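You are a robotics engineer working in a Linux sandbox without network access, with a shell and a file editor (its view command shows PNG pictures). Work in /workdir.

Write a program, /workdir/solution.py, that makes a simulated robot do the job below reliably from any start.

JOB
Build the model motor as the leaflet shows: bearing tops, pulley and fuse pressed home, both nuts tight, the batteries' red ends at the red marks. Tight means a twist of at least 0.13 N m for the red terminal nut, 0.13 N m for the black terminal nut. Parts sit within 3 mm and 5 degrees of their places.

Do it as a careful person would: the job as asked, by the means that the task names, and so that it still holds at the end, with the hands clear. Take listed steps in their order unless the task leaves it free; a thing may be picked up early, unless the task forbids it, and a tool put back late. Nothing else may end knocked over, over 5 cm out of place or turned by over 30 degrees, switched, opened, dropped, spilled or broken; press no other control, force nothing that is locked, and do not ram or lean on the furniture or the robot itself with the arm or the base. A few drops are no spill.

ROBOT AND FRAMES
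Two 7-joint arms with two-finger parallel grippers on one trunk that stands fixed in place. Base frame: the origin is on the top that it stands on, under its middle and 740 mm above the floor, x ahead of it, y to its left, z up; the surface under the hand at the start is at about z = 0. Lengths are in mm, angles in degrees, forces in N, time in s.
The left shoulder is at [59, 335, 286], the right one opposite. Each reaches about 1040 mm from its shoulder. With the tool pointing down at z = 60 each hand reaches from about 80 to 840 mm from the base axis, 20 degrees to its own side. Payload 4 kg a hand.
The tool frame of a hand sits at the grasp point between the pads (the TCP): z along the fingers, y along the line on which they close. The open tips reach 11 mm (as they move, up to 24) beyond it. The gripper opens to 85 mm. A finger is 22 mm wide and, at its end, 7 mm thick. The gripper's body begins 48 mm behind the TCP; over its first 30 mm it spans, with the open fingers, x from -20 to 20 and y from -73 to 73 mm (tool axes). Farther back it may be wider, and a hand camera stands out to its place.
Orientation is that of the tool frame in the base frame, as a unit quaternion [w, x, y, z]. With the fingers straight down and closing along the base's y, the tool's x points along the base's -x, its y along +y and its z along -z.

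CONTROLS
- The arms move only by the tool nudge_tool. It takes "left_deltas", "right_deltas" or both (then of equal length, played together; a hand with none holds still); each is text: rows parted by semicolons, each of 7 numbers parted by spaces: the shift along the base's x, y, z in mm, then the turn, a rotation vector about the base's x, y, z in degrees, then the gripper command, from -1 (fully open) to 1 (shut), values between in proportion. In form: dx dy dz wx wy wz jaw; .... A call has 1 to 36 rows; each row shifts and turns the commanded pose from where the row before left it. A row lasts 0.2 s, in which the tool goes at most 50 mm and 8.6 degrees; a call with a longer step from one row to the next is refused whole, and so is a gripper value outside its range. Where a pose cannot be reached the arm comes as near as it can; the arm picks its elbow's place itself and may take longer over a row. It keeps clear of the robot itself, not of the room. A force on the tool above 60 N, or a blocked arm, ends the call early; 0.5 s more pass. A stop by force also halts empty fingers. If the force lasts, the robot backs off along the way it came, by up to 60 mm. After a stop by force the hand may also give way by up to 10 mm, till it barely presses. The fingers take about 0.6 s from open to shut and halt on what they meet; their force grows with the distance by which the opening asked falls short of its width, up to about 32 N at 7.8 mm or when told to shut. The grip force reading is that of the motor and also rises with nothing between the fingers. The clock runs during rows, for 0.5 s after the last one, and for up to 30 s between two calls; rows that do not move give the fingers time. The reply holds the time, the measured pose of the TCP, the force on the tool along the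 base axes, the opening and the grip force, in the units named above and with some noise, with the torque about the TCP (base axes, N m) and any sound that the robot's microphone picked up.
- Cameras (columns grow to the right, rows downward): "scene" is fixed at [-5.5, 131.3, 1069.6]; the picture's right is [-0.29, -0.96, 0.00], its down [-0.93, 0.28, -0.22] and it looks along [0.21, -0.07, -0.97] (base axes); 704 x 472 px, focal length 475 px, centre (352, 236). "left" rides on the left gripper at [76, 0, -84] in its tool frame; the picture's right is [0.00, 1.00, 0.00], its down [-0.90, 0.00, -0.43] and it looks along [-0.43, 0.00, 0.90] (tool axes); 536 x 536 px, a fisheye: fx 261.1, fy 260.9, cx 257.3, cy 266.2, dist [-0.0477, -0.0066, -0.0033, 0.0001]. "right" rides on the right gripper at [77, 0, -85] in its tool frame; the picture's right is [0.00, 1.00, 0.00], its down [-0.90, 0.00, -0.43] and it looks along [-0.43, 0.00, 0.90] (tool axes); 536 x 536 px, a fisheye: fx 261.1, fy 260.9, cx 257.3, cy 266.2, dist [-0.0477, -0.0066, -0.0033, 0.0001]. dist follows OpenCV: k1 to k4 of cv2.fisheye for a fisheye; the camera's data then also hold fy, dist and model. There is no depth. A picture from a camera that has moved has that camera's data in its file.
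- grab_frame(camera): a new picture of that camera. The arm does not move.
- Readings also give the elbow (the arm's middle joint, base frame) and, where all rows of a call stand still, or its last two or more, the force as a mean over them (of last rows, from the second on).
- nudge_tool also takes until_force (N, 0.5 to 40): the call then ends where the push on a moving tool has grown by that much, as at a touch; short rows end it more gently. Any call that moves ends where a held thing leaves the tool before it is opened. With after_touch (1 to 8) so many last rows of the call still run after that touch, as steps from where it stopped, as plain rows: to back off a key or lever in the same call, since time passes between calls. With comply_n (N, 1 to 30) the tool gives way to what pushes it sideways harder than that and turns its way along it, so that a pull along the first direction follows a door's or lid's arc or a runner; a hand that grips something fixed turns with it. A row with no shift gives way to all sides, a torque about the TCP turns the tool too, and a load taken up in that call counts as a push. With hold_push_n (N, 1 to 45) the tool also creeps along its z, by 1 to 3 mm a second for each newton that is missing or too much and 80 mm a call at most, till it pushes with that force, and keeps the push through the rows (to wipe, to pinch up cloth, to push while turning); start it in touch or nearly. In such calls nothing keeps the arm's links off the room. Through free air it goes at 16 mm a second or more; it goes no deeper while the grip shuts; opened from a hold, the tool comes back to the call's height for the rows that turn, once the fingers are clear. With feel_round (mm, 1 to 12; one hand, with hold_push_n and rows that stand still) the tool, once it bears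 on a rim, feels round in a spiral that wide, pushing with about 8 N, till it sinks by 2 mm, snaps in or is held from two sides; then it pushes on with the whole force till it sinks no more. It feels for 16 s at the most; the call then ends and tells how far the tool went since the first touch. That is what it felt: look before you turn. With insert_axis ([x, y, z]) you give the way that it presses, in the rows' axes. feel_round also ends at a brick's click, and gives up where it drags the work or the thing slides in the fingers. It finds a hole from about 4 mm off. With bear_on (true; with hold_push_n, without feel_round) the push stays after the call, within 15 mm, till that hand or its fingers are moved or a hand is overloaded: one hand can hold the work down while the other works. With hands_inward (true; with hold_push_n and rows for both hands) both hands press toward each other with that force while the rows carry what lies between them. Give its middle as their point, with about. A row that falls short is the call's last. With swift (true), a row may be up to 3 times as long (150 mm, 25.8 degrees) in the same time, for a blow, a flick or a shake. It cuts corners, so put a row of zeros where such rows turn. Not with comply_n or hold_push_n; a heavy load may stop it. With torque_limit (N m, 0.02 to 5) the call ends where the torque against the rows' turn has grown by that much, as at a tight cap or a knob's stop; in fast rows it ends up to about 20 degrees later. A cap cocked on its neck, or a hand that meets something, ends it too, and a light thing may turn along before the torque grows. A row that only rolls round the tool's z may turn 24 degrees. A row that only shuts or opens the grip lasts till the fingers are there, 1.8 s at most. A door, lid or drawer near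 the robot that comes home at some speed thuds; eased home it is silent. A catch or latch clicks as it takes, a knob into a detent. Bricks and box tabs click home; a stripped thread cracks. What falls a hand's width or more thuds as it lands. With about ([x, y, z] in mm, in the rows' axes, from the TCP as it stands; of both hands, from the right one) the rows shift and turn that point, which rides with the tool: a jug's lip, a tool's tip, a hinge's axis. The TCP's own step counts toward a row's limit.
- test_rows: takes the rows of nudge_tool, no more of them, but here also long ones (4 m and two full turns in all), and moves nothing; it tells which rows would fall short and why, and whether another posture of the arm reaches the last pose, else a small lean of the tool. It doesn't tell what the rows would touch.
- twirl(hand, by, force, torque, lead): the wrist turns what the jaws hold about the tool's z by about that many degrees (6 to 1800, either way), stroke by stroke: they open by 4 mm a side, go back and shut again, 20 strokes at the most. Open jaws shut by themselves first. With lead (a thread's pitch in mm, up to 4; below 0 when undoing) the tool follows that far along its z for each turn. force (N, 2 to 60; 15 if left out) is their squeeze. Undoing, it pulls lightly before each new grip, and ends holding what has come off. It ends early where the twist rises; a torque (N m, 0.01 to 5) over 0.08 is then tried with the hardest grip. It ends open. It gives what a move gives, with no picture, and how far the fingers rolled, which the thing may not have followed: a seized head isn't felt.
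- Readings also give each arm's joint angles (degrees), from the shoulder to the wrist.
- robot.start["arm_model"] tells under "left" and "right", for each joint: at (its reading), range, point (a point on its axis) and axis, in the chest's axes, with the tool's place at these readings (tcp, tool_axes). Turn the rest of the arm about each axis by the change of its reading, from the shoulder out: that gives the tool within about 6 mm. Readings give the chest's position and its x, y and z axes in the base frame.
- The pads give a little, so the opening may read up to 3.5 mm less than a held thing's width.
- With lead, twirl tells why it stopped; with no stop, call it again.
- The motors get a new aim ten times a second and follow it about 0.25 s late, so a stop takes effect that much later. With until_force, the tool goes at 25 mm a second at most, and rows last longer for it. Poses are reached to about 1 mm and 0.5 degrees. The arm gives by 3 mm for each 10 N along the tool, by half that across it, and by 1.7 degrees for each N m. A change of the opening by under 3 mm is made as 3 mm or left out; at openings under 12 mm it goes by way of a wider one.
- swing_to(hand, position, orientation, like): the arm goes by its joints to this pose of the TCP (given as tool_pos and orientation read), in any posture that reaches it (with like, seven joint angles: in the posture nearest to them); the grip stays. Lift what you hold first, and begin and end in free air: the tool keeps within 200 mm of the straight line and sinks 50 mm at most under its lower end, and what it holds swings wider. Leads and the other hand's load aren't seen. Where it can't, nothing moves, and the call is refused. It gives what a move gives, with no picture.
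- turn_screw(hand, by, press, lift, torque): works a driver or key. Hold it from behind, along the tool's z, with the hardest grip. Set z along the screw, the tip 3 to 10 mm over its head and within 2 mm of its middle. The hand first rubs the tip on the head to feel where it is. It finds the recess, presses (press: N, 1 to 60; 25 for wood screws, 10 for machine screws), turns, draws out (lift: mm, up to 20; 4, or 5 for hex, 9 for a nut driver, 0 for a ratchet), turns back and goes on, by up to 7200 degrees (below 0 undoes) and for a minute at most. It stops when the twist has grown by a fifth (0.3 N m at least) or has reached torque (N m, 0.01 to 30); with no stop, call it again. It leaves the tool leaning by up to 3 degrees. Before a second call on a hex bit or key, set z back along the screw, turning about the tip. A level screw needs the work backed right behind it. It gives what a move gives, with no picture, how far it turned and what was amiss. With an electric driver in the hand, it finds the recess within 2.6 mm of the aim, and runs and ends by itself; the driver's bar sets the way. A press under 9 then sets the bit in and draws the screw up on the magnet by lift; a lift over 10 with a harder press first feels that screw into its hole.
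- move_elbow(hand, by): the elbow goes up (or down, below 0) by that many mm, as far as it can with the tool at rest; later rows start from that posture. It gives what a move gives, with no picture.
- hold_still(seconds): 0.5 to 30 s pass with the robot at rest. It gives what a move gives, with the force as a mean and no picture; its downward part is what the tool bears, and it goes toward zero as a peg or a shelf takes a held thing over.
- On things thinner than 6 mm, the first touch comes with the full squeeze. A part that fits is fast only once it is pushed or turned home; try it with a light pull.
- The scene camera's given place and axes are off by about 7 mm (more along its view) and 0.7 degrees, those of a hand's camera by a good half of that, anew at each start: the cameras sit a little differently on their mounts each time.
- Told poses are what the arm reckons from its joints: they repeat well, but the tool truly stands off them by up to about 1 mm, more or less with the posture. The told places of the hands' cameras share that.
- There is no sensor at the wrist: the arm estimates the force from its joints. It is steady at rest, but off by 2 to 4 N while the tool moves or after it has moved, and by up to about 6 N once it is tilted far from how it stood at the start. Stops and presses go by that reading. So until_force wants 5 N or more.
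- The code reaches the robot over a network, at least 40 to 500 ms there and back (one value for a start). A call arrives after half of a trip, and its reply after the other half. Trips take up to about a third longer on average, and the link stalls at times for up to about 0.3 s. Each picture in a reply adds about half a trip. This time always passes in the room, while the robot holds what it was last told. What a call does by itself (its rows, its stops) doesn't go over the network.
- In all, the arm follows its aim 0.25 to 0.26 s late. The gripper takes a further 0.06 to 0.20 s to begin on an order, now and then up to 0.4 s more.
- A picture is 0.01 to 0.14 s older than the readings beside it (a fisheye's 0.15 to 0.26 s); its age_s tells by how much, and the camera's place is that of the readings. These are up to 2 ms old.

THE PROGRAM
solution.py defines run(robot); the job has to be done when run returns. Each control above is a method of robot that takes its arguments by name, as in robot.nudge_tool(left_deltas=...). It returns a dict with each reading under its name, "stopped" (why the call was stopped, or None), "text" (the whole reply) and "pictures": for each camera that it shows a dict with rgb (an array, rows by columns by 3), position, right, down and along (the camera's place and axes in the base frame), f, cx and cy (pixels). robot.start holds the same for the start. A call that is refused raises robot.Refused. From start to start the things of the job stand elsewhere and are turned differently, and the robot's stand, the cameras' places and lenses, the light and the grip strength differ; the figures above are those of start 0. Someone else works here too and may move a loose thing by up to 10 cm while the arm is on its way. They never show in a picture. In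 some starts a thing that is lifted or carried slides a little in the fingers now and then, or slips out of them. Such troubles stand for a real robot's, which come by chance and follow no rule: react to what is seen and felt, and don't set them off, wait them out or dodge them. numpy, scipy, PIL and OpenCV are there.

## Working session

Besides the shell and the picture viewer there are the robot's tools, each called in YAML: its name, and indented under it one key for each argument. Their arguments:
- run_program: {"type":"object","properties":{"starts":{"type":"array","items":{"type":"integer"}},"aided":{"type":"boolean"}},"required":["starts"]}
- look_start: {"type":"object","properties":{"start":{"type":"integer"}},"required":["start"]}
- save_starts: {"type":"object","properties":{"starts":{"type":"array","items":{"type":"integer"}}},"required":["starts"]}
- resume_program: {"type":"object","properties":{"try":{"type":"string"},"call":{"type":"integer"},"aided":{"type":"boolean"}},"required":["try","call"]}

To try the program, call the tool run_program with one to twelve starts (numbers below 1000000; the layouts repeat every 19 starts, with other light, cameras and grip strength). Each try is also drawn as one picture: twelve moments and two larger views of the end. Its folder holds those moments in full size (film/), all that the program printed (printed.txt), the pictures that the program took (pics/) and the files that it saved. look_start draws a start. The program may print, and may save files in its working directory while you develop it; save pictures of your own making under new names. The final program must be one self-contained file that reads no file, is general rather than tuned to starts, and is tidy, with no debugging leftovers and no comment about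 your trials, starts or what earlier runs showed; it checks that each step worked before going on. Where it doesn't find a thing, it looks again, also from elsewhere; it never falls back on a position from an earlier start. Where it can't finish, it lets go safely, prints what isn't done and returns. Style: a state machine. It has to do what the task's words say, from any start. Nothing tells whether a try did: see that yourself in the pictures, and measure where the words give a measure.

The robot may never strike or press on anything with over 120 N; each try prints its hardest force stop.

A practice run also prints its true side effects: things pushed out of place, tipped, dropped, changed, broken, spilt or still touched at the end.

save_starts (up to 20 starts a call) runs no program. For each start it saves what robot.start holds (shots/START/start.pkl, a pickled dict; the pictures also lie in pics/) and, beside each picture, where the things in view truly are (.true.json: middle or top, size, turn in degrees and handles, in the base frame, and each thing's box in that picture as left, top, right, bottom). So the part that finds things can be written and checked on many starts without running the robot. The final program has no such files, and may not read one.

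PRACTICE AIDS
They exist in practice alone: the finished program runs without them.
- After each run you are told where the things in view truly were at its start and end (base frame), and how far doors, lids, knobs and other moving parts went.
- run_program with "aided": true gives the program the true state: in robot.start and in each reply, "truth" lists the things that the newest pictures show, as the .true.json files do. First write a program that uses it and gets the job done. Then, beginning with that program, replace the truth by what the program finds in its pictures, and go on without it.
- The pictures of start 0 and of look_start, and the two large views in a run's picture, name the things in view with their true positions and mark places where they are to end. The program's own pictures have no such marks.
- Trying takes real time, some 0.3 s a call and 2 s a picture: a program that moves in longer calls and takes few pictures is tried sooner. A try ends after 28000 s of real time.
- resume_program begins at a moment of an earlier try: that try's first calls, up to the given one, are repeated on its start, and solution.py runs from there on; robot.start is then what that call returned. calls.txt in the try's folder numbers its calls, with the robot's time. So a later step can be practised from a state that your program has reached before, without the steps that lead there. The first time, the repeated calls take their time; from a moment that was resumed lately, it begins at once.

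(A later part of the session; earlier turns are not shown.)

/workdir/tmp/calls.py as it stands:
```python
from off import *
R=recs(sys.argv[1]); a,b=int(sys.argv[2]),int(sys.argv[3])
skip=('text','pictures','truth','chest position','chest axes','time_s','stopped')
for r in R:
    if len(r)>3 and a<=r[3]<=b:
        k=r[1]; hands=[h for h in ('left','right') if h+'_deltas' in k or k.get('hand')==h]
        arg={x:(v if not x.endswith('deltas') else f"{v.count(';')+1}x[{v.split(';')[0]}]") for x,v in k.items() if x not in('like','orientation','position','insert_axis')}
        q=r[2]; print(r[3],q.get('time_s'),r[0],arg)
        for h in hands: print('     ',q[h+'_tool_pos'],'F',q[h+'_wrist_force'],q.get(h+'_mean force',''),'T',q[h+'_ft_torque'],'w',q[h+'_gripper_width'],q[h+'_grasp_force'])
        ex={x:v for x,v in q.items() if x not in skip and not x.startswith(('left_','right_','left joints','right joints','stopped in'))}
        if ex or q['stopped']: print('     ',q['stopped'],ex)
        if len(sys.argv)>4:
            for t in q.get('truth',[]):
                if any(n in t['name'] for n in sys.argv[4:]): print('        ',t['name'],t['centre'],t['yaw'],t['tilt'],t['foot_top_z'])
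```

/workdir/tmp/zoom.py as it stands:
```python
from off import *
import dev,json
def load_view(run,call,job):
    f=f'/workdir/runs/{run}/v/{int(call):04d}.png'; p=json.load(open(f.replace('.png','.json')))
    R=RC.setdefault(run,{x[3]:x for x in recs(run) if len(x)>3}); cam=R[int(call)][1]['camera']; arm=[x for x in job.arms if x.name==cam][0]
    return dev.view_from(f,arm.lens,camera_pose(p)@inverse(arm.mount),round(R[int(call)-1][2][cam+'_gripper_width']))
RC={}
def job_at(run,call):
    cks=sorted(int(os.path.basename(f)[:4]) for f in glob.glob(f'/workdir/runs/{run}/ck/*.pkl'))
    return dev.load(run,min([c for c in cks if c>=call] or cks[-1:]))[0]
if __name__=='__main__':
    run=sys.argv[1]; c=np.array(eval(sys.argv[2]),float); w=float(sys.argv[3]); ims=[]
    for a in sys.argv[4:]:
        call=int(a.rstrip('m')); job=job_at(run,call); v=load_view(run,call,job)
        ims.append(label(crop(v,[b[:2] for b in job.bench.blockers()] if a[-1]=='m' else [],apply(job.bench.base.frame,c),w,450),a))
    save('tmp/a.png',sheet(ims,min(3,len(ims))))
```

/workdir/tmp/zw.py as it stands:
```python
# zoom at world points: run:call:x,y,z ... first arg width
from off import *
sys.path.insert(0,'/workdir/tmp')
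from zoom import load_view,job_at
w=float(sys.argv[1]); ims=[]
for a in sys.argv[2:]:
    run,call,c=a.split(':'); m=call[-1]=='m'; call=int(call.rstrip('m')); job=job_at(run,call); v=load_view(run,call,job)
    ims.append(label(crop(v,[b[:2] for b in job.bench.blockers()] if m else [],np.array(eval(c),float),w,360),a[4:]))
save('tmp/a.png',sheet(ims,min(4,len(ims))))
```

```bash
cd /workdir && cat src/f_search.py
```

```text
# ---------------------------------------------------------------------------
# Finding things in pictures
# ---------------------------------------------------------------------------

# The score from which a find needs no closer look.
SURE = 0.6


class Part:
    """A thing of the kit, where it was seen, and how well the pictures bore that out."""

    def __init__(self, kind, frame, score=1.0, trust=1.0):
        self.kind, self.frame, self.score, self.trust = kind, frame, score, trust
        self.misses, self.bumps = 0, np.zeros((0, 3))

    @property
    def middle(self):
        return apply(self.frame, self.kind.shape.middle)

    @property
    def cloud(self):
        return apply(self.frame, self.kind.shape.cloud)

    @property
    def blocker(self):
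        return self.kind.shape, self.frame, 0.7

    def covers(self, point):
        return np.hypot(*(self.cloud[:, :2] - point[:2]).T).min() < 4

    def share_in(self, other):
        local = apply(inverse(other.frame) @ self.frame, self.kind.shape.skin[0][::7])
        return ((local > other.kind.shape.low) & (local < other.kind.shape.high)).all(1).mean()

    def overlaps(self, other):
        return max(self.share_in(other), other.share_in(self)) > 0.25


class Grid:
    """A level grid of square cells between two corners."""

    def __init__(self, low, high, cell):
        self.low, self.cell = np.array(low[:2], float), cell
        self.size = (np.ceil((np.array(high[:2]) - self.low) / cell) + 1).astype(int)
        self.places = self.low + cell * np.indices(self.size).transpose(1, 2, 0)

    def points(self, z):
        return np.dstack([self.places, np.full(self.size, float(z))])

    def cells(self, points):
        return tuple(np.clip(np.round((points[..., :2] - self.low) / self.cell).astype(int), 0, self.size - 1).T)

    def mosaic(self, views, z, layer):
        """The mean over the views of layer(view), nearer views counting more, and its weight."""
        points, total, weights = self.points(z), 0.0, 1e-9
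        for view in views:
            pixels = view.project(points)
            weight = (sample(view.clear, pixels) * view.in_picture(pixels)
                      * (300 / np.linalg.norm(points - view.eye, axis=2)) ** 6)
            total, weights = total + weight * sample(layer(view), pixels), weights + weight
        return total / weights, weights


def spots(kind, views, grid, floor):
    """The places on a grid where a patch of the kind's colour and size shows, the plainest first."""
    size = np.sqrt(np.sort(kind.shape.high - kind.shape.low)[:2].prod())
    like, _ = grid.mosaic(views, floor + kind.waist, lambda v: v.likeness(kind.colour))
    sigma = 0.45 * size / grid.cell
    blob = cv2.GaussianBlur(like, None, sigma) - cv2.GaussianBlur(like, None, 2.5 * sigma)
    peaks = (blob > 0.05) & (blob >= cv2.dilate(blob, np.ones((5, 5))))
    alone = blob * (1 - cv2.GaussianBlur(like, None, 4 * sigma)) ** 3
    return grid.points(floor + kind.waist)[peaks][np.argsort(-alone[peaks])]


def best_views(views, point, radius, count):
    """The nearest views that show the surroundings of a point, each from another side if possible."""
    around = point + radius * np.array([EX, -EX, EY, -EY, 0 * EZ])
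    options = [(np.linalg.norm(v.eye - point) * (1 + 1.5 * np.mean(~v.sees(around))), v)
               for v in views if v.sees(around).sum() >= 3]
    chosen = []
    while options and len(chosen) < count:
        def cost(option):
            apart = min((slope(unit(option[1].eye - point), unit(v.eye - point)) for v in chosen), default=25)
            return option[0] * (1.5 - min(apart, 25) / 50)
        best = min(options, key=cost)
        options.remove(best)
        if not chosen or best[0] < 2 * np.linalg.norm(chosen[0].eye - point):
            chosen.append(best[1])
    return chosen


class Stencil:
    """Scores poses of a part near a point: its colours should show inside its outline, not round it."""

    def __init__(self, kind, views, point, play):
        self.kind, self.views, self.height = kind, views, point[2]
        cell = 1.9 * kind.shape.spacing
        reach = int(np.ceil(play / cell))
        extent = 2 * kind.shape.radius + (reach + 5) * cell
        self.grid = Grid(point - extent, point + extent, cell)
        self.shifts = np.indices((2 * reach + 1,) * 2).reshape(2, -1).T - reach
        self.names = [name for name in COLOURS if name in kind.shape.colours]
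        self.labels = np.array([self.names.index(c) + 1 if c in COLOURS else -1 for c in kind.shape.skin[2]])
        self.layers = []
        for view in views:
            pixels = view.project(self.grid.points(self.height))
            layers = [sample(view.likeness(name), pixels) for name in [kind.colour] + self.names]
            self.layers.append(np.array(layers).ravel())

    def scores(self, frame):
        """The score for each shift of a frame."""
        points, total = apply(frame, self.kind.shape.skin[0]), 0.0
        offsets = self.shifts @ (self.grid.size[1], 1)
        for view, layers in zip(self.views, self.layers):
            way = points - view.eye
            order = np.argsort(-np.einsum("nk,nk->n", way, way))
            drawn = np.zeros(self.grid.size, np.int16)
            flat = view.eye + way * (self.height - view.eye[2]) / way[:, 2:]
            drawn[self.grid.cells(flat[order])] = self.labels[order]
            inside = np.flatnonzero(drawn > 0)
            ring = np.flatnonzero((cv2.dilate((drawn != 0).astype(np.uint8), np.ones((5, 5))) > 0) & (drawn == 0))
            inside = inside + drawn.ravel()[inside].astype(int) * drawn.size
            if len(inside):
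                total = total + (layers.take(inside + offsets[:, None], mode="clip").mean(1)
                                 - layers.take(ring + offsets[:, None], mode="clip").mean(1))
        return total / len(self.views) + np.zeros(len(offsets))

    def best(self, frame):
        scores = self.scores(frame)
        shift = self.shifts[scores.argmax()] * self.grid.cell
        return Part(self.kind, shifted(frame, (*shift, 0)), float(scores.max()))

    def tipped(self, guess):
        """A guess tipped, turned and lifted, in ever smaller steps, for as long as that makes it score better."""
        for size in (24, 12, 6):
            moves = np.vstack([np.eye(6)[2:], -np.eye(6)[2:]]) * np.repeat([size / 3, np.radians(size)], 3)
            for _ in range(4):
                before, middle = guess, pose(guess.middle)
                guess = max([guess] + [self.best(middle @ twist(move) @ inverse(middle) @ guess.frame)
                                       for move in moves], key=lambda s: s.score)
                if guess is before:
                    break
        return guess


def guesses(kind, views, place, floor, askew=False):
    """Rough poses for a part that lies near a place: up to two clearly different ones for each rest.

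    With askew, the part may lean on other things."""
    stencil = Stencil(kind, views, np.array([*place[:2], floor + kind.waist]), 6 + 0.25 * kind.shape.radius)
    kept = []
    for lies in kind.lies:
        found = sorted((stencil.best(shifted(lie, (*place[:2], floor))) for lie in lies), key=lambda s: -s.score)
        apart = [s for s in found if gap(kind.nearest(s.frame, found[0].frame), found[0].frame)[1] > 50]
        kept += found[:1] + [s for s in apart[:1] if s.score > 0.85 * found[0].score]
    if askew:
        kept = [stencil.tipped(guess) for guess in kept]
    best = max(guess.score for guess in kept)
    return [guess.frame for guess in kept if guess.score > max(0.7 * best, 0.15)]


def reaches(views, point, doubt):
    """Search widths in pixels for a fit that starts up to doubt mm off."""
    first = max(doubt * view.focal[0] / np.linalg.norm(view.eye - point) for view in views)
    return np.geomspace(np.clip(first, 2.5, 12), 1.5, 4)


def locate_base(view, near):
    """The base's pose as one picture alone shows it, when it stands about at a frame."""
    fits = []
    for farther in (0, 9, -9, 18, -18):
        start = shifted(near, farther * unit(near[:3, 3] - view.eye))
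        start = Stencil(BASE, [view], apply(start, (0, 0, PLATE)), 12).best(start).frame
        for doubt, spread in ((7, (8, 8, 3, 1, 1, 4)), (2, (8, 8, 8, 3, 3, 3))):
            found = fit(BASE.shape, start, [view], spread, reaches([view], near[:3, 3], doubt))
            start = found.frame
        fits.append(found)
        if found.support > 0.6:
            break
    return max(fits, key=lambda f: f.support)


def calibrate(lens, views, near):
    """Find how a camera sits from views of the base from several sides; gives the base's pose.

    The lens is left as it was, and None is given, if the views do not agree."""
    fits = [(view, locate_base(view, near)) for view in views]
    seen = [(view.told, inverse(view.camera) @ found.frame) for view, found in fits if found.support > 0.5]
    marks = corners((-80, -60, PLATE), (80, 60, PLATE))[::2]

    def misses(x):
        base = apply(near @ twist(x[6:]), marks)
        return np.array([apply(told @ twist(x[:6]) @ relative, marks) - base for told, relative in seen])

    def residuals(x):
        base = near @ twist(x[6:])
        return np.r_[misses(x).ravel(), x[:3] / 20, x[3:6] * 30, base[2, 3], 300 * base[:2, 2]]

    if len(seen) < 4:
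        return None
    solution = least_squares(residuals, np.zeros(12), loss="soft_l1", f_scale=0.4).x
    if np.median(np.abs(misses(solution))) > 0.5:
        return None
    lens.correction = twist(solution[:6])
    return near @ twist(solution[6:])


def settle(kind, views, frame, doubt, others=()):
    """Fit a lying part that is up to doubt mm off, first as it should rest, then more freely."""
    middle = apply(frame, kind.shape.middle)
    rough = fit(kind.shape, frame, views, (4, 4, 3, 1, 1, 6), reaches(views, middle, doubt), others)
    return fit(kind.shape, rough.frame, views, (2, 2, 2, 4, 4, 4), (2.5, 2, 1.5), others)


def rate(kind, views, found):
    """How well colours and edges together bear out a fitted pose; very plain edges will do alone."""
    colours = Stencil(kind, views, apply(found.frame, kind.shape.middle), 0).scores(found.frame)[0]
    return float(max(colours, 1.5 * (found.support - 0.5), 0) * found.support) ** (kind.rigour / 2)


def identify(kind, views, place, floor, others=(), known=None, trust=1.0, askew=False):
    """The best pose for a part of this kind near a place, or None.

    A known frame is tried too; its score is multiplied by trust."""
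    near = best_views(views, place, 0.6 * kind.shape.radius, 2 if known is None else 3)
    found = []
    for frame in guesses(kind, near, place, floor, askew) + ([] if known is None else [known]) if near else []:
        fitted = settle(kind, near, frame, 3 + 0.03 * kind.shape.radius, others)
        sunk = max(-kind.foot(fitted.frame) - 1.5, 0)
        unusual = max((fitted.frame @ a)[2, :3] @ kind.rests[0][2] for a in kind.alike) < 0.95
        weight = np.exp(-sunk / 8 - 0.04 * unusual) * (trust if frame is known else 1)
        found.append(Part(kind, fitted.frame, weight * rate(kind, near, fitted)))
    return max(found, key=lambda s: s.score, default=None)


def steady(kind, views, frame, others):
    """The pose in which a part lies squarely on the table or a tray, if the views allow that."""
    square = kind.steadied(frame)
    if square is None:
        return frame
    fits = [(0.85, fit(kind.shape, frame, views, (2, 2, 2, 4, 4, 4), (2, 1.5), others))]
    for floor in (TABLE, TRAY):
        drop = floor - kind.foot(square)
        if abs(drop) < 4:
            fits.append((1 - (drop / 12) ** 2, fit(kind.shape, shifted(square, drop * EZ), views,
                                                   (2, 2, 0.12, 0.05, 0.05, 4), (4, 3, 2, 1.5), others)))
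    trace('steady', [(round(f.support, 2), round(kind.foot(f.frame), 1)) for _, f in fits])
    return max(fits, key=lambda f: f[0] * f[1].support)[1].frame


def candidates(kind, count, views, places, barred, blockers, floor, askew):
    """Poses for a kind at the first few places that are clear of the barred things.

    More places are tried while fewer than count of the finds are sure; one that is askew never is."""
    places = (place for place in places if not any(thing.covers(place) for thing in barred))
    finds = filter(None, (identify(kind, views, place, floor, blockers, askew=askew) for place in places))
    found = []
    for rank, part in enumerate(itertools.islice(finds, 8 if askew else 20), 1):
        if askew:
            part.score = min(part.score, 0.5 + part.score / 10)
        if part.score > (0.45 if askew else 0.35) and not any(part.overlaps(thing) for thing in barred):
            found.append(part)
        if rank >= 3 + 2 * count and sum(p.score >= SURE for p in found) >= count:
            break
    return found
```

```bash
cd /workdir && ./py tmp/calls.py 055_start147 783 800 | cut -c1-250; ./sl 055_start147 'fuse' "search" | tail -n +26 | head -70 | cut -c1-200; ./py tmp/zw.py 70 055_start147:765:119,-111,4 055_start147:773:119,-111,4 055_start147:779:320,-70,45 055_start147:783:320,-70,35 055_start147:796:135,-114,135 055_start147:808:135,-114,8 055_start147:813:135,-114,8 055_start147:818:135,-114,8
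```

```text
783 None grab_frame {'camera': 'left'}
      None {'taken': ''}
784 1949.5 nudge_tool {'left_deltas': '3x[0.111 -0.691 -1.715 0.060 -0.025 -0.005 1.000]'}
      [317.6, -87.1, 53.4] F [-4.7, 0.7, 2.7]  T [-0.49, -0.61, -0.51] w 18.9 26.7
785 1950.4 nudge_tool {'left_deltas': '1x[-0.002 -0.001 1.075 0.000 0.000 0.000 1.000]'}
      [317.6, -87.3, 54.8] F [-4.4, 0.3, 2.9]  T [-0.47, -0.54, -0.53] w 18.9 27.2
786 1951.2 nudge_tool {'left_deltas': '1x[-0.699 0.548 -0.326 -0.359 -0.007 -0.074 1.000]'}
      [316.7, -87.3, 54.1] F [-3.8, 0.2, 2.2]  T [-0.35, -0.62, -0.53] w 18.9 26.6
787 1953.5 nudge_tool {'left_deltas': '8x[0.028 0.069 -1.203 0.004 0.033 0.003 1.000]', 'until_force': 6.0}
      [316.2, -86.2, 44.8] F [-4.7, 0.3, 0.8]  T [0.01, -0.64, -0.59] w 18.9 26.7
788 1954.9 nudge_tool {'left_deltas': '4x[0.000 0.000 0.000 0.000 0.000 0.000 1.000]', 'hold_push_n': 8.0}
      [316.4, -86.5, 43.5] F [-5.2, 1.5, 7.9] [-5.14, 1.27, 6.83] T [0.09, -0.62, -0.47] w 18.9 26.6
789 1957.5 nudge_tool {'left_deltas': '10x[0.000 0.000 0.000 0.000 0.000 0.000 1.000]', 'hold_push_n': 30.0}
      [316.2, -87.2, 39.7] F [-9.1, 2.9, 30.4] [-8.57, 2.93, 26.47] T [0.65, -0.55, -0.34] w 18.9 26.9
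790 1959.2 nudge_tool {'left_deltas': '5x[0.000 0.000 0.000 0.000 0.000 0.000 1.000]', 'hold_push_n': 6.0}
      [316.2, -86.7, 40.0] F [-4.4, -1.9, 5.6] [-5.03, -1.45, 9.34] T [0.21, -0.59, -0.31] w 18.9 26.6
791 1960.8 nudge_tool {'left_deltas': '5x[-0.006 -0.002 2.920 0.000 0.000 0.000 1.000]'}
      [316.4, -86.5, 52.4] F [-3.4, 0.6, 0.7]  T [-0.07, -0.57, -0.49] w 18.9 26.7
792 1961.6 nudge_tool {'left_deltas': '1x[-0.231 -0.211 2.200 0.137 -0.168 -0.047 1.000]'}
      [316.1, -86.7, 54.3] F [-4.2, 0.7, 0.8]  T [-0.15, -0.62, -0.47] w 18.9 27.3
793 1963.1 nudge_tool {'left_deltas': '4x[0.000 0.000 23.489 0.000 0.000 0.000 1.000]'}
      [316.0, -86.4, 148.7] F [-3.4, 0.9, 0.7]  T [-0.15, -0.64, -0.47] w 18.9 26.8
794 1966.6 swing_to {'hand': 'left'}
      [149.8, -129.8, 148.0] F [-2.4, 1.6, -0.3]  T [0.12, -0.21, -0.15] w 18.9 26.7
795 1967.7 hold_still {'seconds': 0.5}
796 None grab_frame {'camera': 'left'}
      None {'taken': ''}
797 1969.4 nudge_tool {'left_deltas': '4x[0.140 -0.285 -24.494 -0.024 0.055 0.033 1.000]'}
      [150.5, -131.7, 50.3] F [-2.2, 1.5, 0.2]  T [0.06, -0.33, -0.05] w 18.9 27.1
798 1970.3 nudge_tool {'left_deltas': '1x[-0.406 1.702 -0.205 0.016 -0.354 -0.297 1.000]'}
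      [150.3, -130.0, 50.0] F [-2.2, 0.5, 0.4]  T [0.02, -0.5, 0.04] w 18.9 26.7
799 1975.3 nudge_tool {'left_deltas': '22x[-0.009 0.000 -1.178 -0.010 0.008 0.012 1.000]', 'until_force': 6.0}
      [150.4, -130.2, 25.8] F [-3.9, 1.2, 4.1]  T [0.04, -0.33, -0.06] w 18.9 26.5
800 1976.8 nudge_tool {'left_deltas': '1x[0.000 0.000 0.000 0.000 0.000 0.000 0.322]'}
      [150.4, -130.1, 25.7] F [-3.7, 0.5, -0.5] [-3.76, 0.51, -0.26] T [-0.06, -0.27, -0.1] w 28.8 0.1
793 == set_down fuse
796 hold 0.06 0.05 0.09 5.4
799 set -2.36
808 refind (0.37, ([ 135.7, -114.1, 9.5]), ([ 5.8, 178.9]), -0.0)
808 TROUBLE the part is not where it was
1349 refind (0.42, ([ 339.4, -509.7, 11.7]), ([13.8, 96.6]), 2.2)
1349 plan right 3.85 18.8 33 [0, 0] [-28.3 0. 2.8] STAGE
1355 refind (0.29, ([ 341.7, -511.1, 2.6]), ([ 7.1, 139.2]), -0.5)
1355 TROUBLE the part is not where it was
1470 refind (0.0, ([291.7, 5.1, 32.5]), ([6.5, 1.6]), 22.8)
1470 TROUBLE the part is not where it was
2023 refind (0.0, ([ 347.1, -593.2, 7. ]), ([3.2, 4. ]), -3.0)
2023 TROUBLE the part is not where it was
2546 refind (0.29, ([ 172.8, -532.2, 10.7]), ([ 7.4, 75.2]), 1.3)
2546 TROUBLE the part is not where it was
3069 refind (0.48, ([ 135.9, -114.2, 10.4]), ([ 13.7, 116.4]), 1.0)
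3069 plan left 4.57 18.8 33 [45, 45] [ 0. 15.7 -14.1] STAGE
3075 refind (0.48, ([ 135.9, -114.2, 10.4]), ([0.8, 0.5]), 0.9)
3075 == pick fuse
3079 closed 19.2 18.8 [-0. 0.2 -0.4]
3081 grasp 0.83 [-0. 0.1 0. ]
3082 == set_down fuse
3087 hold 0.83 0.80 0.78 0.0
3089 set 5.72
3108 refind (1.0, ([ 423.5, -103.9, 3.2]), ([2.1, 1.3]), -0.0)
3108 plan left 2.05 18.8 33 [0, 0] [ 0. -22.5 6.1] STAGE
3114 refind (0.95, ([ 423.4, -103.9, 3.2]), ([0.2, 1.2]), -0.1)
3114 == pick fuse
3118 touched [ 0.6 -1. 2.2] 6.77 -0.27
3120 closed 18.9 18.8 [-0.4 -0.3 1.4]
3122 grasp 0.56 [ 0.04 0.18 -0. ]
3123 == set_down fuse
3127 hold 0.71 0.28 0.29 -0.1
3129 set 0.10
3137 refind (1.02, ([ 135.1, -115. , 2.7]), ([0.3, 0.5]), -0.4)
3137 plan left 4.92 18.8 33 [53, 37] [ 0. -21.3 21.1] 
3145 refind (0.59, ([ 135.1, -115. , 2.9]), ([0.1, 0.5]), -0.2)
3145 == pick fuse
3149 touched [-1.4 -0.1 0.7] 6.62 -0.28
3151 closed 0.0 18.8 [-0.5 -0.1 0. ]
3153 TROUBLE the fingers did not close on the part
3160 refind (0.0, ([ 135.1, -115. , 3. ]), ([0., 0.]), -0.0)
3160 TROUBLE the part is not where it was
3180 refind (0.85, ([ 132. , -195.1, 2.5]), ([1.4, 1.9]), -1.2)
3180 plan left 5.05 18.8 33 [53, 37] [ 0. -21. 18.1] 
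3186 refind (0.87, ([ 132. , -195.1, 2.3]), ([0.7, 1.1]), -1.0)
3186 == pick fuse
3190 touched [-0.9 -0.2 0.6] 9.03 -0.15
3192 closed 18.9 18.8 [-0.6 -0.1 -0.2]
3194 grasp 0.84 [-0.59 0.23 -0. ]
3200 hold 0.38 0.65 0.33 0.30 0.29 2.3
3203 hold 0.74 0.41 0.33 0.34 -0.0
3204 lined [-0.09 -1.06 -0.58]
3208 felt (0, 0) 4.2 [ 0.5 -0.2]
3209 HEARD snap
3210 pushed (0, 0) [ 0.24 -0.73 -4.18] ['snap']
3212 == verify fuse
3223 check fuse [(0.62, 0.5), (0.6, 1.2), (0.58, 3.0), (0.58, 1.8), (0.61, 2.0)] [-0.4 -0.3 0. ]
3223 colour 160 0.84 0.62
3230 refind (0.63, ([ 58.3, 125.7, 9.6]), ([3.4, 0.7]), -3.8)
3230 plan right 1.83 26.0 40 [0, 0] [-0. 0. 19.3] 
3236 refind (0.77, ([ 59.2, 125.9, 13.6]), ([0.8, 0.2]), 0.7)
3236 == pick rear battery
3240 closed 25.5 26.0 [ 0.5 -0.4 0.1]
3242 grasp 0.71 [0.27 0.04 0.01]
3247 hold 0.77 0.77 0.19 0.09 0.10 0.0
3250 hold 0.69 0.68 0.16 0.19 0.18 -0.1
3251 lined [-0.31 0.93 -0.56]
3252 short 2.5 of 8.4 [ 0.58 -0.63]
3254 == verify rear battery
```

View /workdir/tmp/a.png

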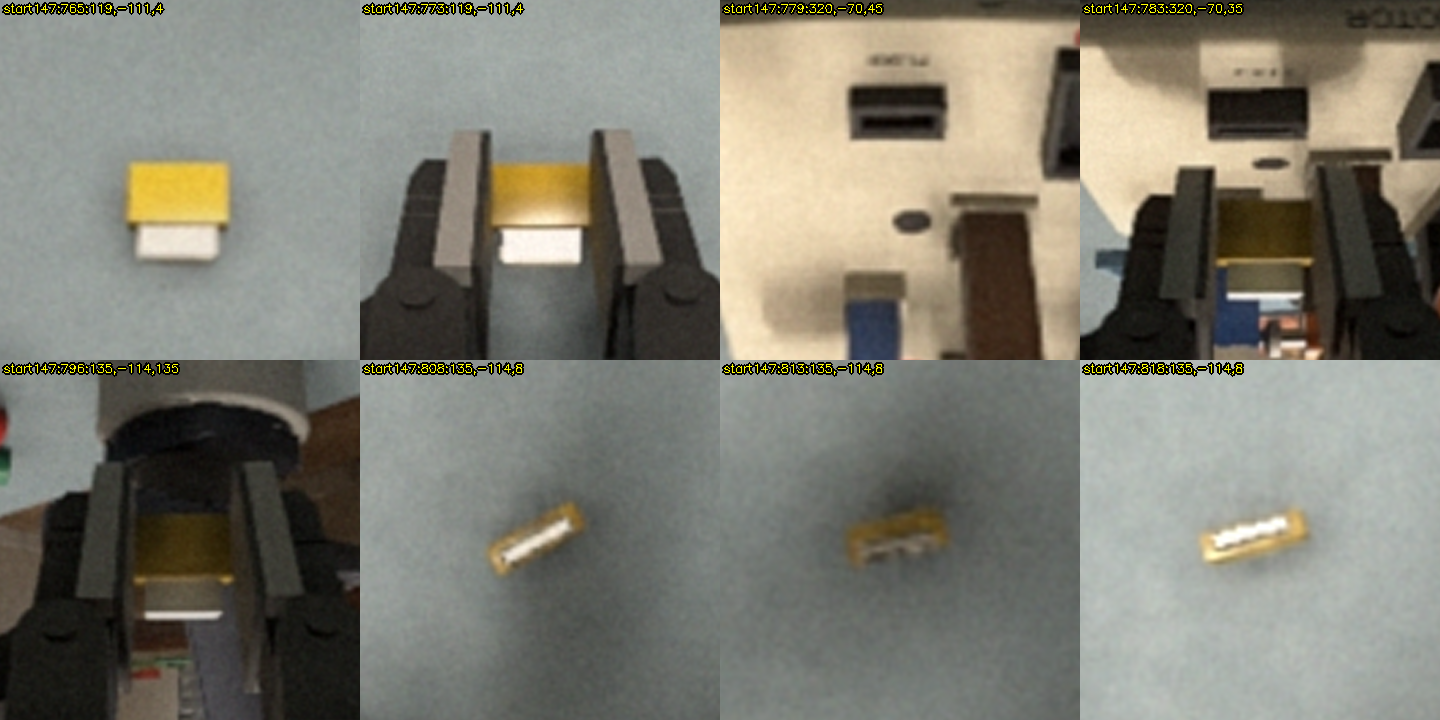

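```bash
cd /workdir && cat src/d_view.py
```

```text
# ---------------------------------------------------------------------------
# Pictures, and fitting a shape's pose to the edges in them
# ---------------------------------------------------------------------------

SHINY = {"metal", "steel", "core", "brass", "hole"}

# Each material: boxes of hue (degrees), saturation and brightness (1 is the picture's median).
ANY = (-99, 399)
COPPER = (10, 35), (0.42, 2), (0.15, 9)
STEEL = [(ANY, (-1, 0.08), ANY), (ANY, (-1, 0.45), (-1, 0.6))]
COLOURS = {
    "red": [((-20, 14), (0.3, 2), (0.12, 9))],
    "sleeve": [((0, 22), (0.3, 2), (0.15, 9))],
    "copper": [COPPER],
    "orange": [((17, 43), (0.3, 2), (0.55, 9))],
    "brown": [((8, 50), (0.14, 0.6), (-1, 1.05))],
    "yellow": [((38, 72), (0.24, 2), (0.6, 9))],
    "brass": [((38, 72), (0.26, 2), (0.2, 9))],
    "green": [((135, 178), (0.3, 2), (0.1, 9))],
    "blue": [((211, 240), (0.4, 2), (0.1, 9))],
    "cream": [((15, 80), (0.04, 0.33), (0.7, 9)), (ANY, (-1, 0.12), (1.2, 9))],
    "white": [((-10, 90), (-1, 0.25), (0.4, 9)), (ANY, (-1, 0.07), (1.1, 9)), (ANY, (-1, 0.13), (1.4, 9))],
    "dark": [(ANY, (-1, 0.38), (-1, 0.45)), (ANY, (-1, 0.06), (-1, 0.85))],
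    "table": [((190, 225), (0.06, 0.4), (0.3, 9))],
    "steel": STEEL,
    "core": STEEL + [COPPER],
}


def sample(image, pixels):
    """Bilinear look-up of an image at an array of pixel positions."""
    flat = pixels.reshape(-1, 2).astype(np.float32)
    padded = np.resize(flat, (len(flat) // 256 + 1, 256, 2))
    values = cv2.remap(image, padded, None, cv2.INTER_LINEAR, borderMode=cv2.BORDER_REPLICATE)
    values = values.reshape(-1, *image.shape[2:])[:len(flat)]
    return values.reshape(*pixels.shape[:-1], *image.shape[2:])


def camera_pose(picture):
    directions = np.column_stack([picture["right"], picture["down"], picture["along"]])
    return pose(picture["position"], Rotation.from_matrix(directions).as_matrix())


class Lens:
    """How a camera really sits, as against what the robot tells."""

    def __init__(self):
        self.correction = np.eye(4)


class View:
    """One picture, with the camera's pose and the things that may block its sight."""

    def __init__(self, picture, lens, blockers=()):
        self.rgb = np.array(picture["rgb"], np.uint8)
        self.told, self.lens, self.blockers = camera_pose(picture), lens, blockers
        self.focal = np.array([picture["f"], picture.get("fy", picture["f"])], float)
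        self.centre = np.array([picture["cx"], picture["cy"]], float)
        self.fisheye = picture.get("model") == "fisheye"
        self.maps = {}
        self.bend = np.append(np.array(picture.get("dist", np.zeros(4)), float)[::-1], 1.0)

    @property
    @lru_cache(6)
    def image(self):
        return self.rgb.astype(np.float32)

    @property
    def camera(self):
        return self.told @ self.lens.correction

    @property
    def eye(self):
        return self.camera[:3, 3]

    @cached_property
    def tones(self):
        """Hue, saturation and relative brightness of each pixel; burnt-out pixels count as bright and grey."""
        height, width = self.rgb.shape[:2]
        grey = self.image[int(0.82 * height):int(0.93 * height), int(0.41 * width):int(0.56 * width)].mean((0, 1))
        balanced = (self.image + 3) * (grey[1] / grey) ** (0.6 * self.fisheye)
        hue, saturation, value = cv2.split(cv2.cvtColor(balanced, cv2.COLOR_RGB2HSV))
        usual = np.median(value[self.clear > 0.5])
        burnt = np.clip((self.image.min(2) - 225) / 20, 0, 1)
        brightness = np.maximum(value / usual, 1.4 * burnt)
        return np.array([(hue + 60) % 360 - 60, saturation * (1 - burnt), brightness], np.float16)

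    @cached_property
    def clear(self):
        """1 for the pixels that show the room, 0 for those that show the hand or nothing."""
        height, width = self.rgb.shape[:2]
        pixels = np.dstack(np.meshgrid(np.arange(2, width, 4), np.arange(2, height, 4))).astype(float)
        seen = self.sees(self.eye + 400 * self.rays(pixels.reshape(-1, 2))).reshape(pixels.shape[:2])
        return cv2.resize(cv2.erode(seen.astype(np.float32), np.ones((3, 3))), (width, height))

    def likeness(self, colour):
        """How much each pixel looks like a material, from 0 to 1; unseen pixels are undecided."""
        if colour not in self.maps:
            tones = self.tones.astype(np.float32)
            like = np.max([np.prod([np.clip(np.minimum(tone - low, high - tone) / softness + 0.5, 0, 1)
                                    for tone, (low, high), softness in zip(tones, box, (8, 0.08, 0.25))], 0)
                           for box in COLOURS[colour]], 0)
            self.maps[colour] = np.uint8(255 * (like * self.clear + 0.3 * (1 - self.clear)))
        return self.maps[colour] / np.float32(255)

    @property
    def roughness(self):
        """How sharply the picture changes at each pixel: small on the bare table and tray floors."""
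        level = np.log(cv2.GaussianBlur(self.image, None, 1.0) + 15)
        return np.hypot(*(cv2.Sobel(level, -1, d, 1 - d) / 8 for d in (0, 1))).max(2)

    def project(self, points):
        local = apply(inverse(self.camera), points)
        if not self.fisheye:
            return self.centre + self.focal * local[..., :2] / np.maximum(local[..., 2:], 1e-6)
        radius = np.maximum(np.hypot(local[..., :1], local[..., 1:2]), 1e-9)
        angle = np.minimum(np.arctan2(radius, local[..., 2:]), 1.5)
        return self.centre + self.focal * local[..., :2] * angle * np.polyval(self.bend, angle ** 2) / radius

    def rays(self, pixels):
        flat = (np.asarray(pixels, float) - self.centre) / self.focal
        if not self.fisheye:
            return unit(np.concatenate([flat, np.ones_like(flat[..., :1])], -1)) @ self.camera[:3, :3].T
        bent = np.maximum(np.linalg.norm(flat, axis=-1, keepdims=True), 1e-9)
        angle = bent
        for _ in range(6):
            angle = np.minimum(bent / np.polyval(self.bend, angle ** 2), 1.5)
        return np.concatenate([flat * np.sin(angle) / bent, np.cos(angle)], -1) @ self.camera[:3, :3].T

    def at_height(self, pixels, z):
        rays = self.rays(pixels)
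        return self.eye + rays * ((z - self.eye[2]) / np.minimum(rays[..., 2:], -1e-3))

    def in_picture(self, pixels, border=8):
        size = np.array(self.rgb.shape[1::-1])
        inside = ((pixels > border) & (pixels < size - 1 - border)).all(-1)
        if self.fisheye:
            inside &= np.linalg.norm(pixels - self.centre, axis=-1) < 0.49 * size[0] - border
        return inside

    def sees(self, points, others=()):
        """Which points are in the picture and not behind a blocker or one of the others."""
        seen = self.in_picture(self.project(points))
        for shape, frame, margin in [*self.blockers, *others]:
            back = inverse(frame)
            eye, local = apply(back, self.eye), apply(back, points)
            aside = np.linalg.norm(np.cross(unit(local - eye), shape.middle - eye), axis=1)
            doubtful = seen & (aside < shape.radius + 2 * margin)
            if doubtful.any():
                seen[doubtful] = ~shape.hides(eye, local[doubtful], margin)
        return seen


def find_edges(image, pixels, normals, expected, reach):
    """Look along each normal for the nearest strong change in the expected direction of colour.

    Gives its offset in pixels and its strength."""
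    steps = np.arange(-reach - 1.5, reach + 1.6, 0.5)
    along = np.column_stack([-normals[:, 1], normals[:, 0]])
    line = pixels[:, None] + steps[:, None] * normals[:, None]
    profile = sum(sample(image, line + k * along[:, None]) for k in (-1, 0, 1)) / 3
    profile = (profile * expected[:, None]).sum(2)
    rise = np.maximum(profile[:, 4:] + profile[:, 3:-1] - profile[:, 1:-3] - profile[:, :-4], 0) / 3
    before, here, after = rise[:, :-2], rise[:, 1:-1], rise[:, 2:]
    offsets = steps[3:-3]
    merit = np.where((here >= before) & (here > after), np.sqrt(here), 0) / (1 + (offsets / reach) ** 2)
    rows, best = np.arange(len(pixels)), merit.argmax(1)
    before, here, after = before[rows, best], here[rows, best], after[rows, best]
    fine = 0.25 * (before - after) / np.minimum(before - 2 * here + after, -1e-6)
    return offsets[best] + np.clip(fine, -0.5, 0.5), np.where(merit[rows, best] > 0, here, 0)


def shade(normals, frame):
    """Rough brightness of faces that are lit from above."""
    return 0.58 + 0.42 * np.maximum(normals @ frame[2, :3], -0.3)


class Contour:
    """The edges and faces of a shape that one view should show at about a given pose."""

    def __init__(self, shape, frame, view, others=()):
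        eye = apply(inverse(frame), view.eye)
        point, tangent, across = shape.outline(eye)
        keep = view.sees(apply(frame, point + 0.6 * across), others)
        self.view, self.point, self.tangent, self.across = view, point[keep], tangent[keep], across[keep]
        self.sides = [shape.cast(eye, self.point + s * self.across) for s in (-0.3, 0.3)]
        skin, normal, _ = shape.skin
        facing = (unit(eye - skin) * normal).sum(1) > 0.2
        facing[facing] = ~shape.hides(eye, (skin + 0.1 * normal)[facing])
        facing[facing] = view.sees(apply(frame, skin[facing]), others)
        self.skin, self.skin_normal, self.skin_colour = (v[facing] for v in shape.skin)

    def place(self, frame):
        """Points in space, their pixels, the normals in the picture, and the pixels that each
        point moves along its normal for a shift along x, y and z."""
        points = apply(frame, self.point)
        pixels = self.view.project(points)
        rates = (self.view.project(points[:, None] + 0.1 * np.eye(3)) - pixels[:, None]) / 0.1
        along, across = (np.einsum("nk,nkp->np", v @ frame[:3, :3].T, rates) for v in (self.tangent, self.across))
        normals = unit(np.column_stack([-along[:, 1], along[:, 0]]))
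        normals *= np.where((normals * across).sum(1) < 0, -1.0, 1.0)[:, None]
        return points, pixels, normals, np.einsum("nkp,np->nk", rates, normals)

    def contrast(self, frame, pixels, normals, reach):
        """The change of colour to be expected across each edge.

        Matt faces take the colour that the picture shows for their material, shaded by their
        slope; holes are darker; background and shiny faces are read from beside the edge."""
        image = self.view.image
        seen = sample(image, self.view.project(apply(frame, self.skin))) / shade(self.skin_normal, frame)[:, None]
        materials = {name: np.median(seen[self.skin_colour == name], axis=0)
                     for name in set(self.skin_colour) - SHINY}
        tones = []
        for sign, (colour, normal) in zip((-1, 1), self.sides):
            tone = sample(image, pixels + sign * (1 + reach) * normals)
            for name, material in materials.items():
                tone[colour == name] = material * shade(normal[colour == name], frame)[:, None]
            tones.append(tone)
        for (colour, _), tone, other in zip(self.sides, tones, tones[::-1]):
            tone[colour == "hole"] = 0.45 * other[colour == "hole"]
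        return tones[1] - tones[0]

    def measure(self, frame, pivot, reach):
        """For each edge sample: how it moves with the pose, with a spread of bright into dark and
        with a swelling of the shape; then its offset, its weight, and how plain it should be."""
        points, pixels, normals, rates = self.place(frame)
        contrast = self.contrast(frame, pixels, normals, reach)
        offsets, strength = find_edges(self.view.image, pixels, normals, unit(contrast), reach)
        expected = np.clip(np.linalg.norm(contrast, axis=1) / 30 - 0.3, 0, 1)
        jacobian = np.column_stack([rates, np.cross(points - pivot, rates),
                                    np.tanh(2 * unit(contrast).sum(1)), self.sides[1][0] == ""])
        weights = expected * np.clip(strength / 15 - 0.15, 0, 1)
        return jacobian, offsets, weights, np.maximum(expected, 0.4 * jacobian[:, 7])


Fit = namedtuple("Fit", "frame support contours")


def fit(shape, frame, views, spread, reaches, others=(), prior=None, basis=np.eye(3)):
    """Move a shape onto the edges that the views show.

    spread holds three shifts and three turns, along and about the axes of basis, by which the
    pose may well differ from the prior; reaches are the search widths in pixels, round by round.
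    support tells what share of the expected edges was found."""
    prior = frame if prior is None else prior
    contours = [c for c in (Contour(shape, frame, v, others) for v in views) if len(c.point) > 5]
    if not contours:
        return Fit(frame, 0.0, contours)
    both = np.kron(np.eye(2), basis)
    stiffness = np.diag(np.full(8, 15.0))
    stiffness[:6, :6] = both @ np.diag(np.r_[spread[:3], np.radians(spread[3:])] ** -2.0) @ both.T
    for reach in reaches:
        pivot = apply(frame, shape.middle)
        jacobian, offsets, weights, expected = map(
            np.concatenate, zip(*(c.measure(frame, pivot, reach) for c in contours)))
        home = np.r_[apply(prior, shape.middle) - pivot, np.radians(rotvec(prior[:3, :3] @ frame[:3, :3].T)), 0, 0]
        step, misses = np.zeros(8), offsets
        for softness in (1.0, 0.6, 0.4, 0.3, 0.25, 0.25):
            weighted = jacobian.T * weights / (1 + (misses / (softness * reach)) ** 2)
            step = np.linalg.solve(weighted @ jacobian + stiffness, weighted @ offsets + stiffness @ home)
            misses = offsets - jacobian @ step
        frame = pose(pivot) @ twist(step[:6]) @ pose(-pivot) @ frame
    support = (np.minimum(2 * weights, expected) * np.exp(-misses ** 2)).sum() / (expected.sum() + 3)
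    return Fit(frame, float(support), contours)


def colouring(found, upward=-1.0):
    """How much each visible point of a fitted shape has its own colour, on faces turned at least so far upward."""
    likeness = []
    for contour in found.contours:
        lit = contour.skin_normal @ found.frame[2, :3] > upward
        pixels = contour.view.project(apply(found.frame, contour.skin))
        for name in set(contour.skin_colour[lit]) & set(COLOURS):
            likeness += list(sample(contour.view.likeness(name), pixels[lit & (contour.skin_colour == name)]))
    return likeness


def is_borne_out(found):
    """Whether a fit has enough of its edges, and its lit faces, if they show, have their own colours."""
    likeness = colouring(found, 0.5)
    trace('colour', len(likeness), likeness and round(float(np.mean(likeness)), 2), round(found.support, 2))
    return found.support > 0.4 and (len(likeness) < 50 or np.mean(likeness) > 0.25)
```

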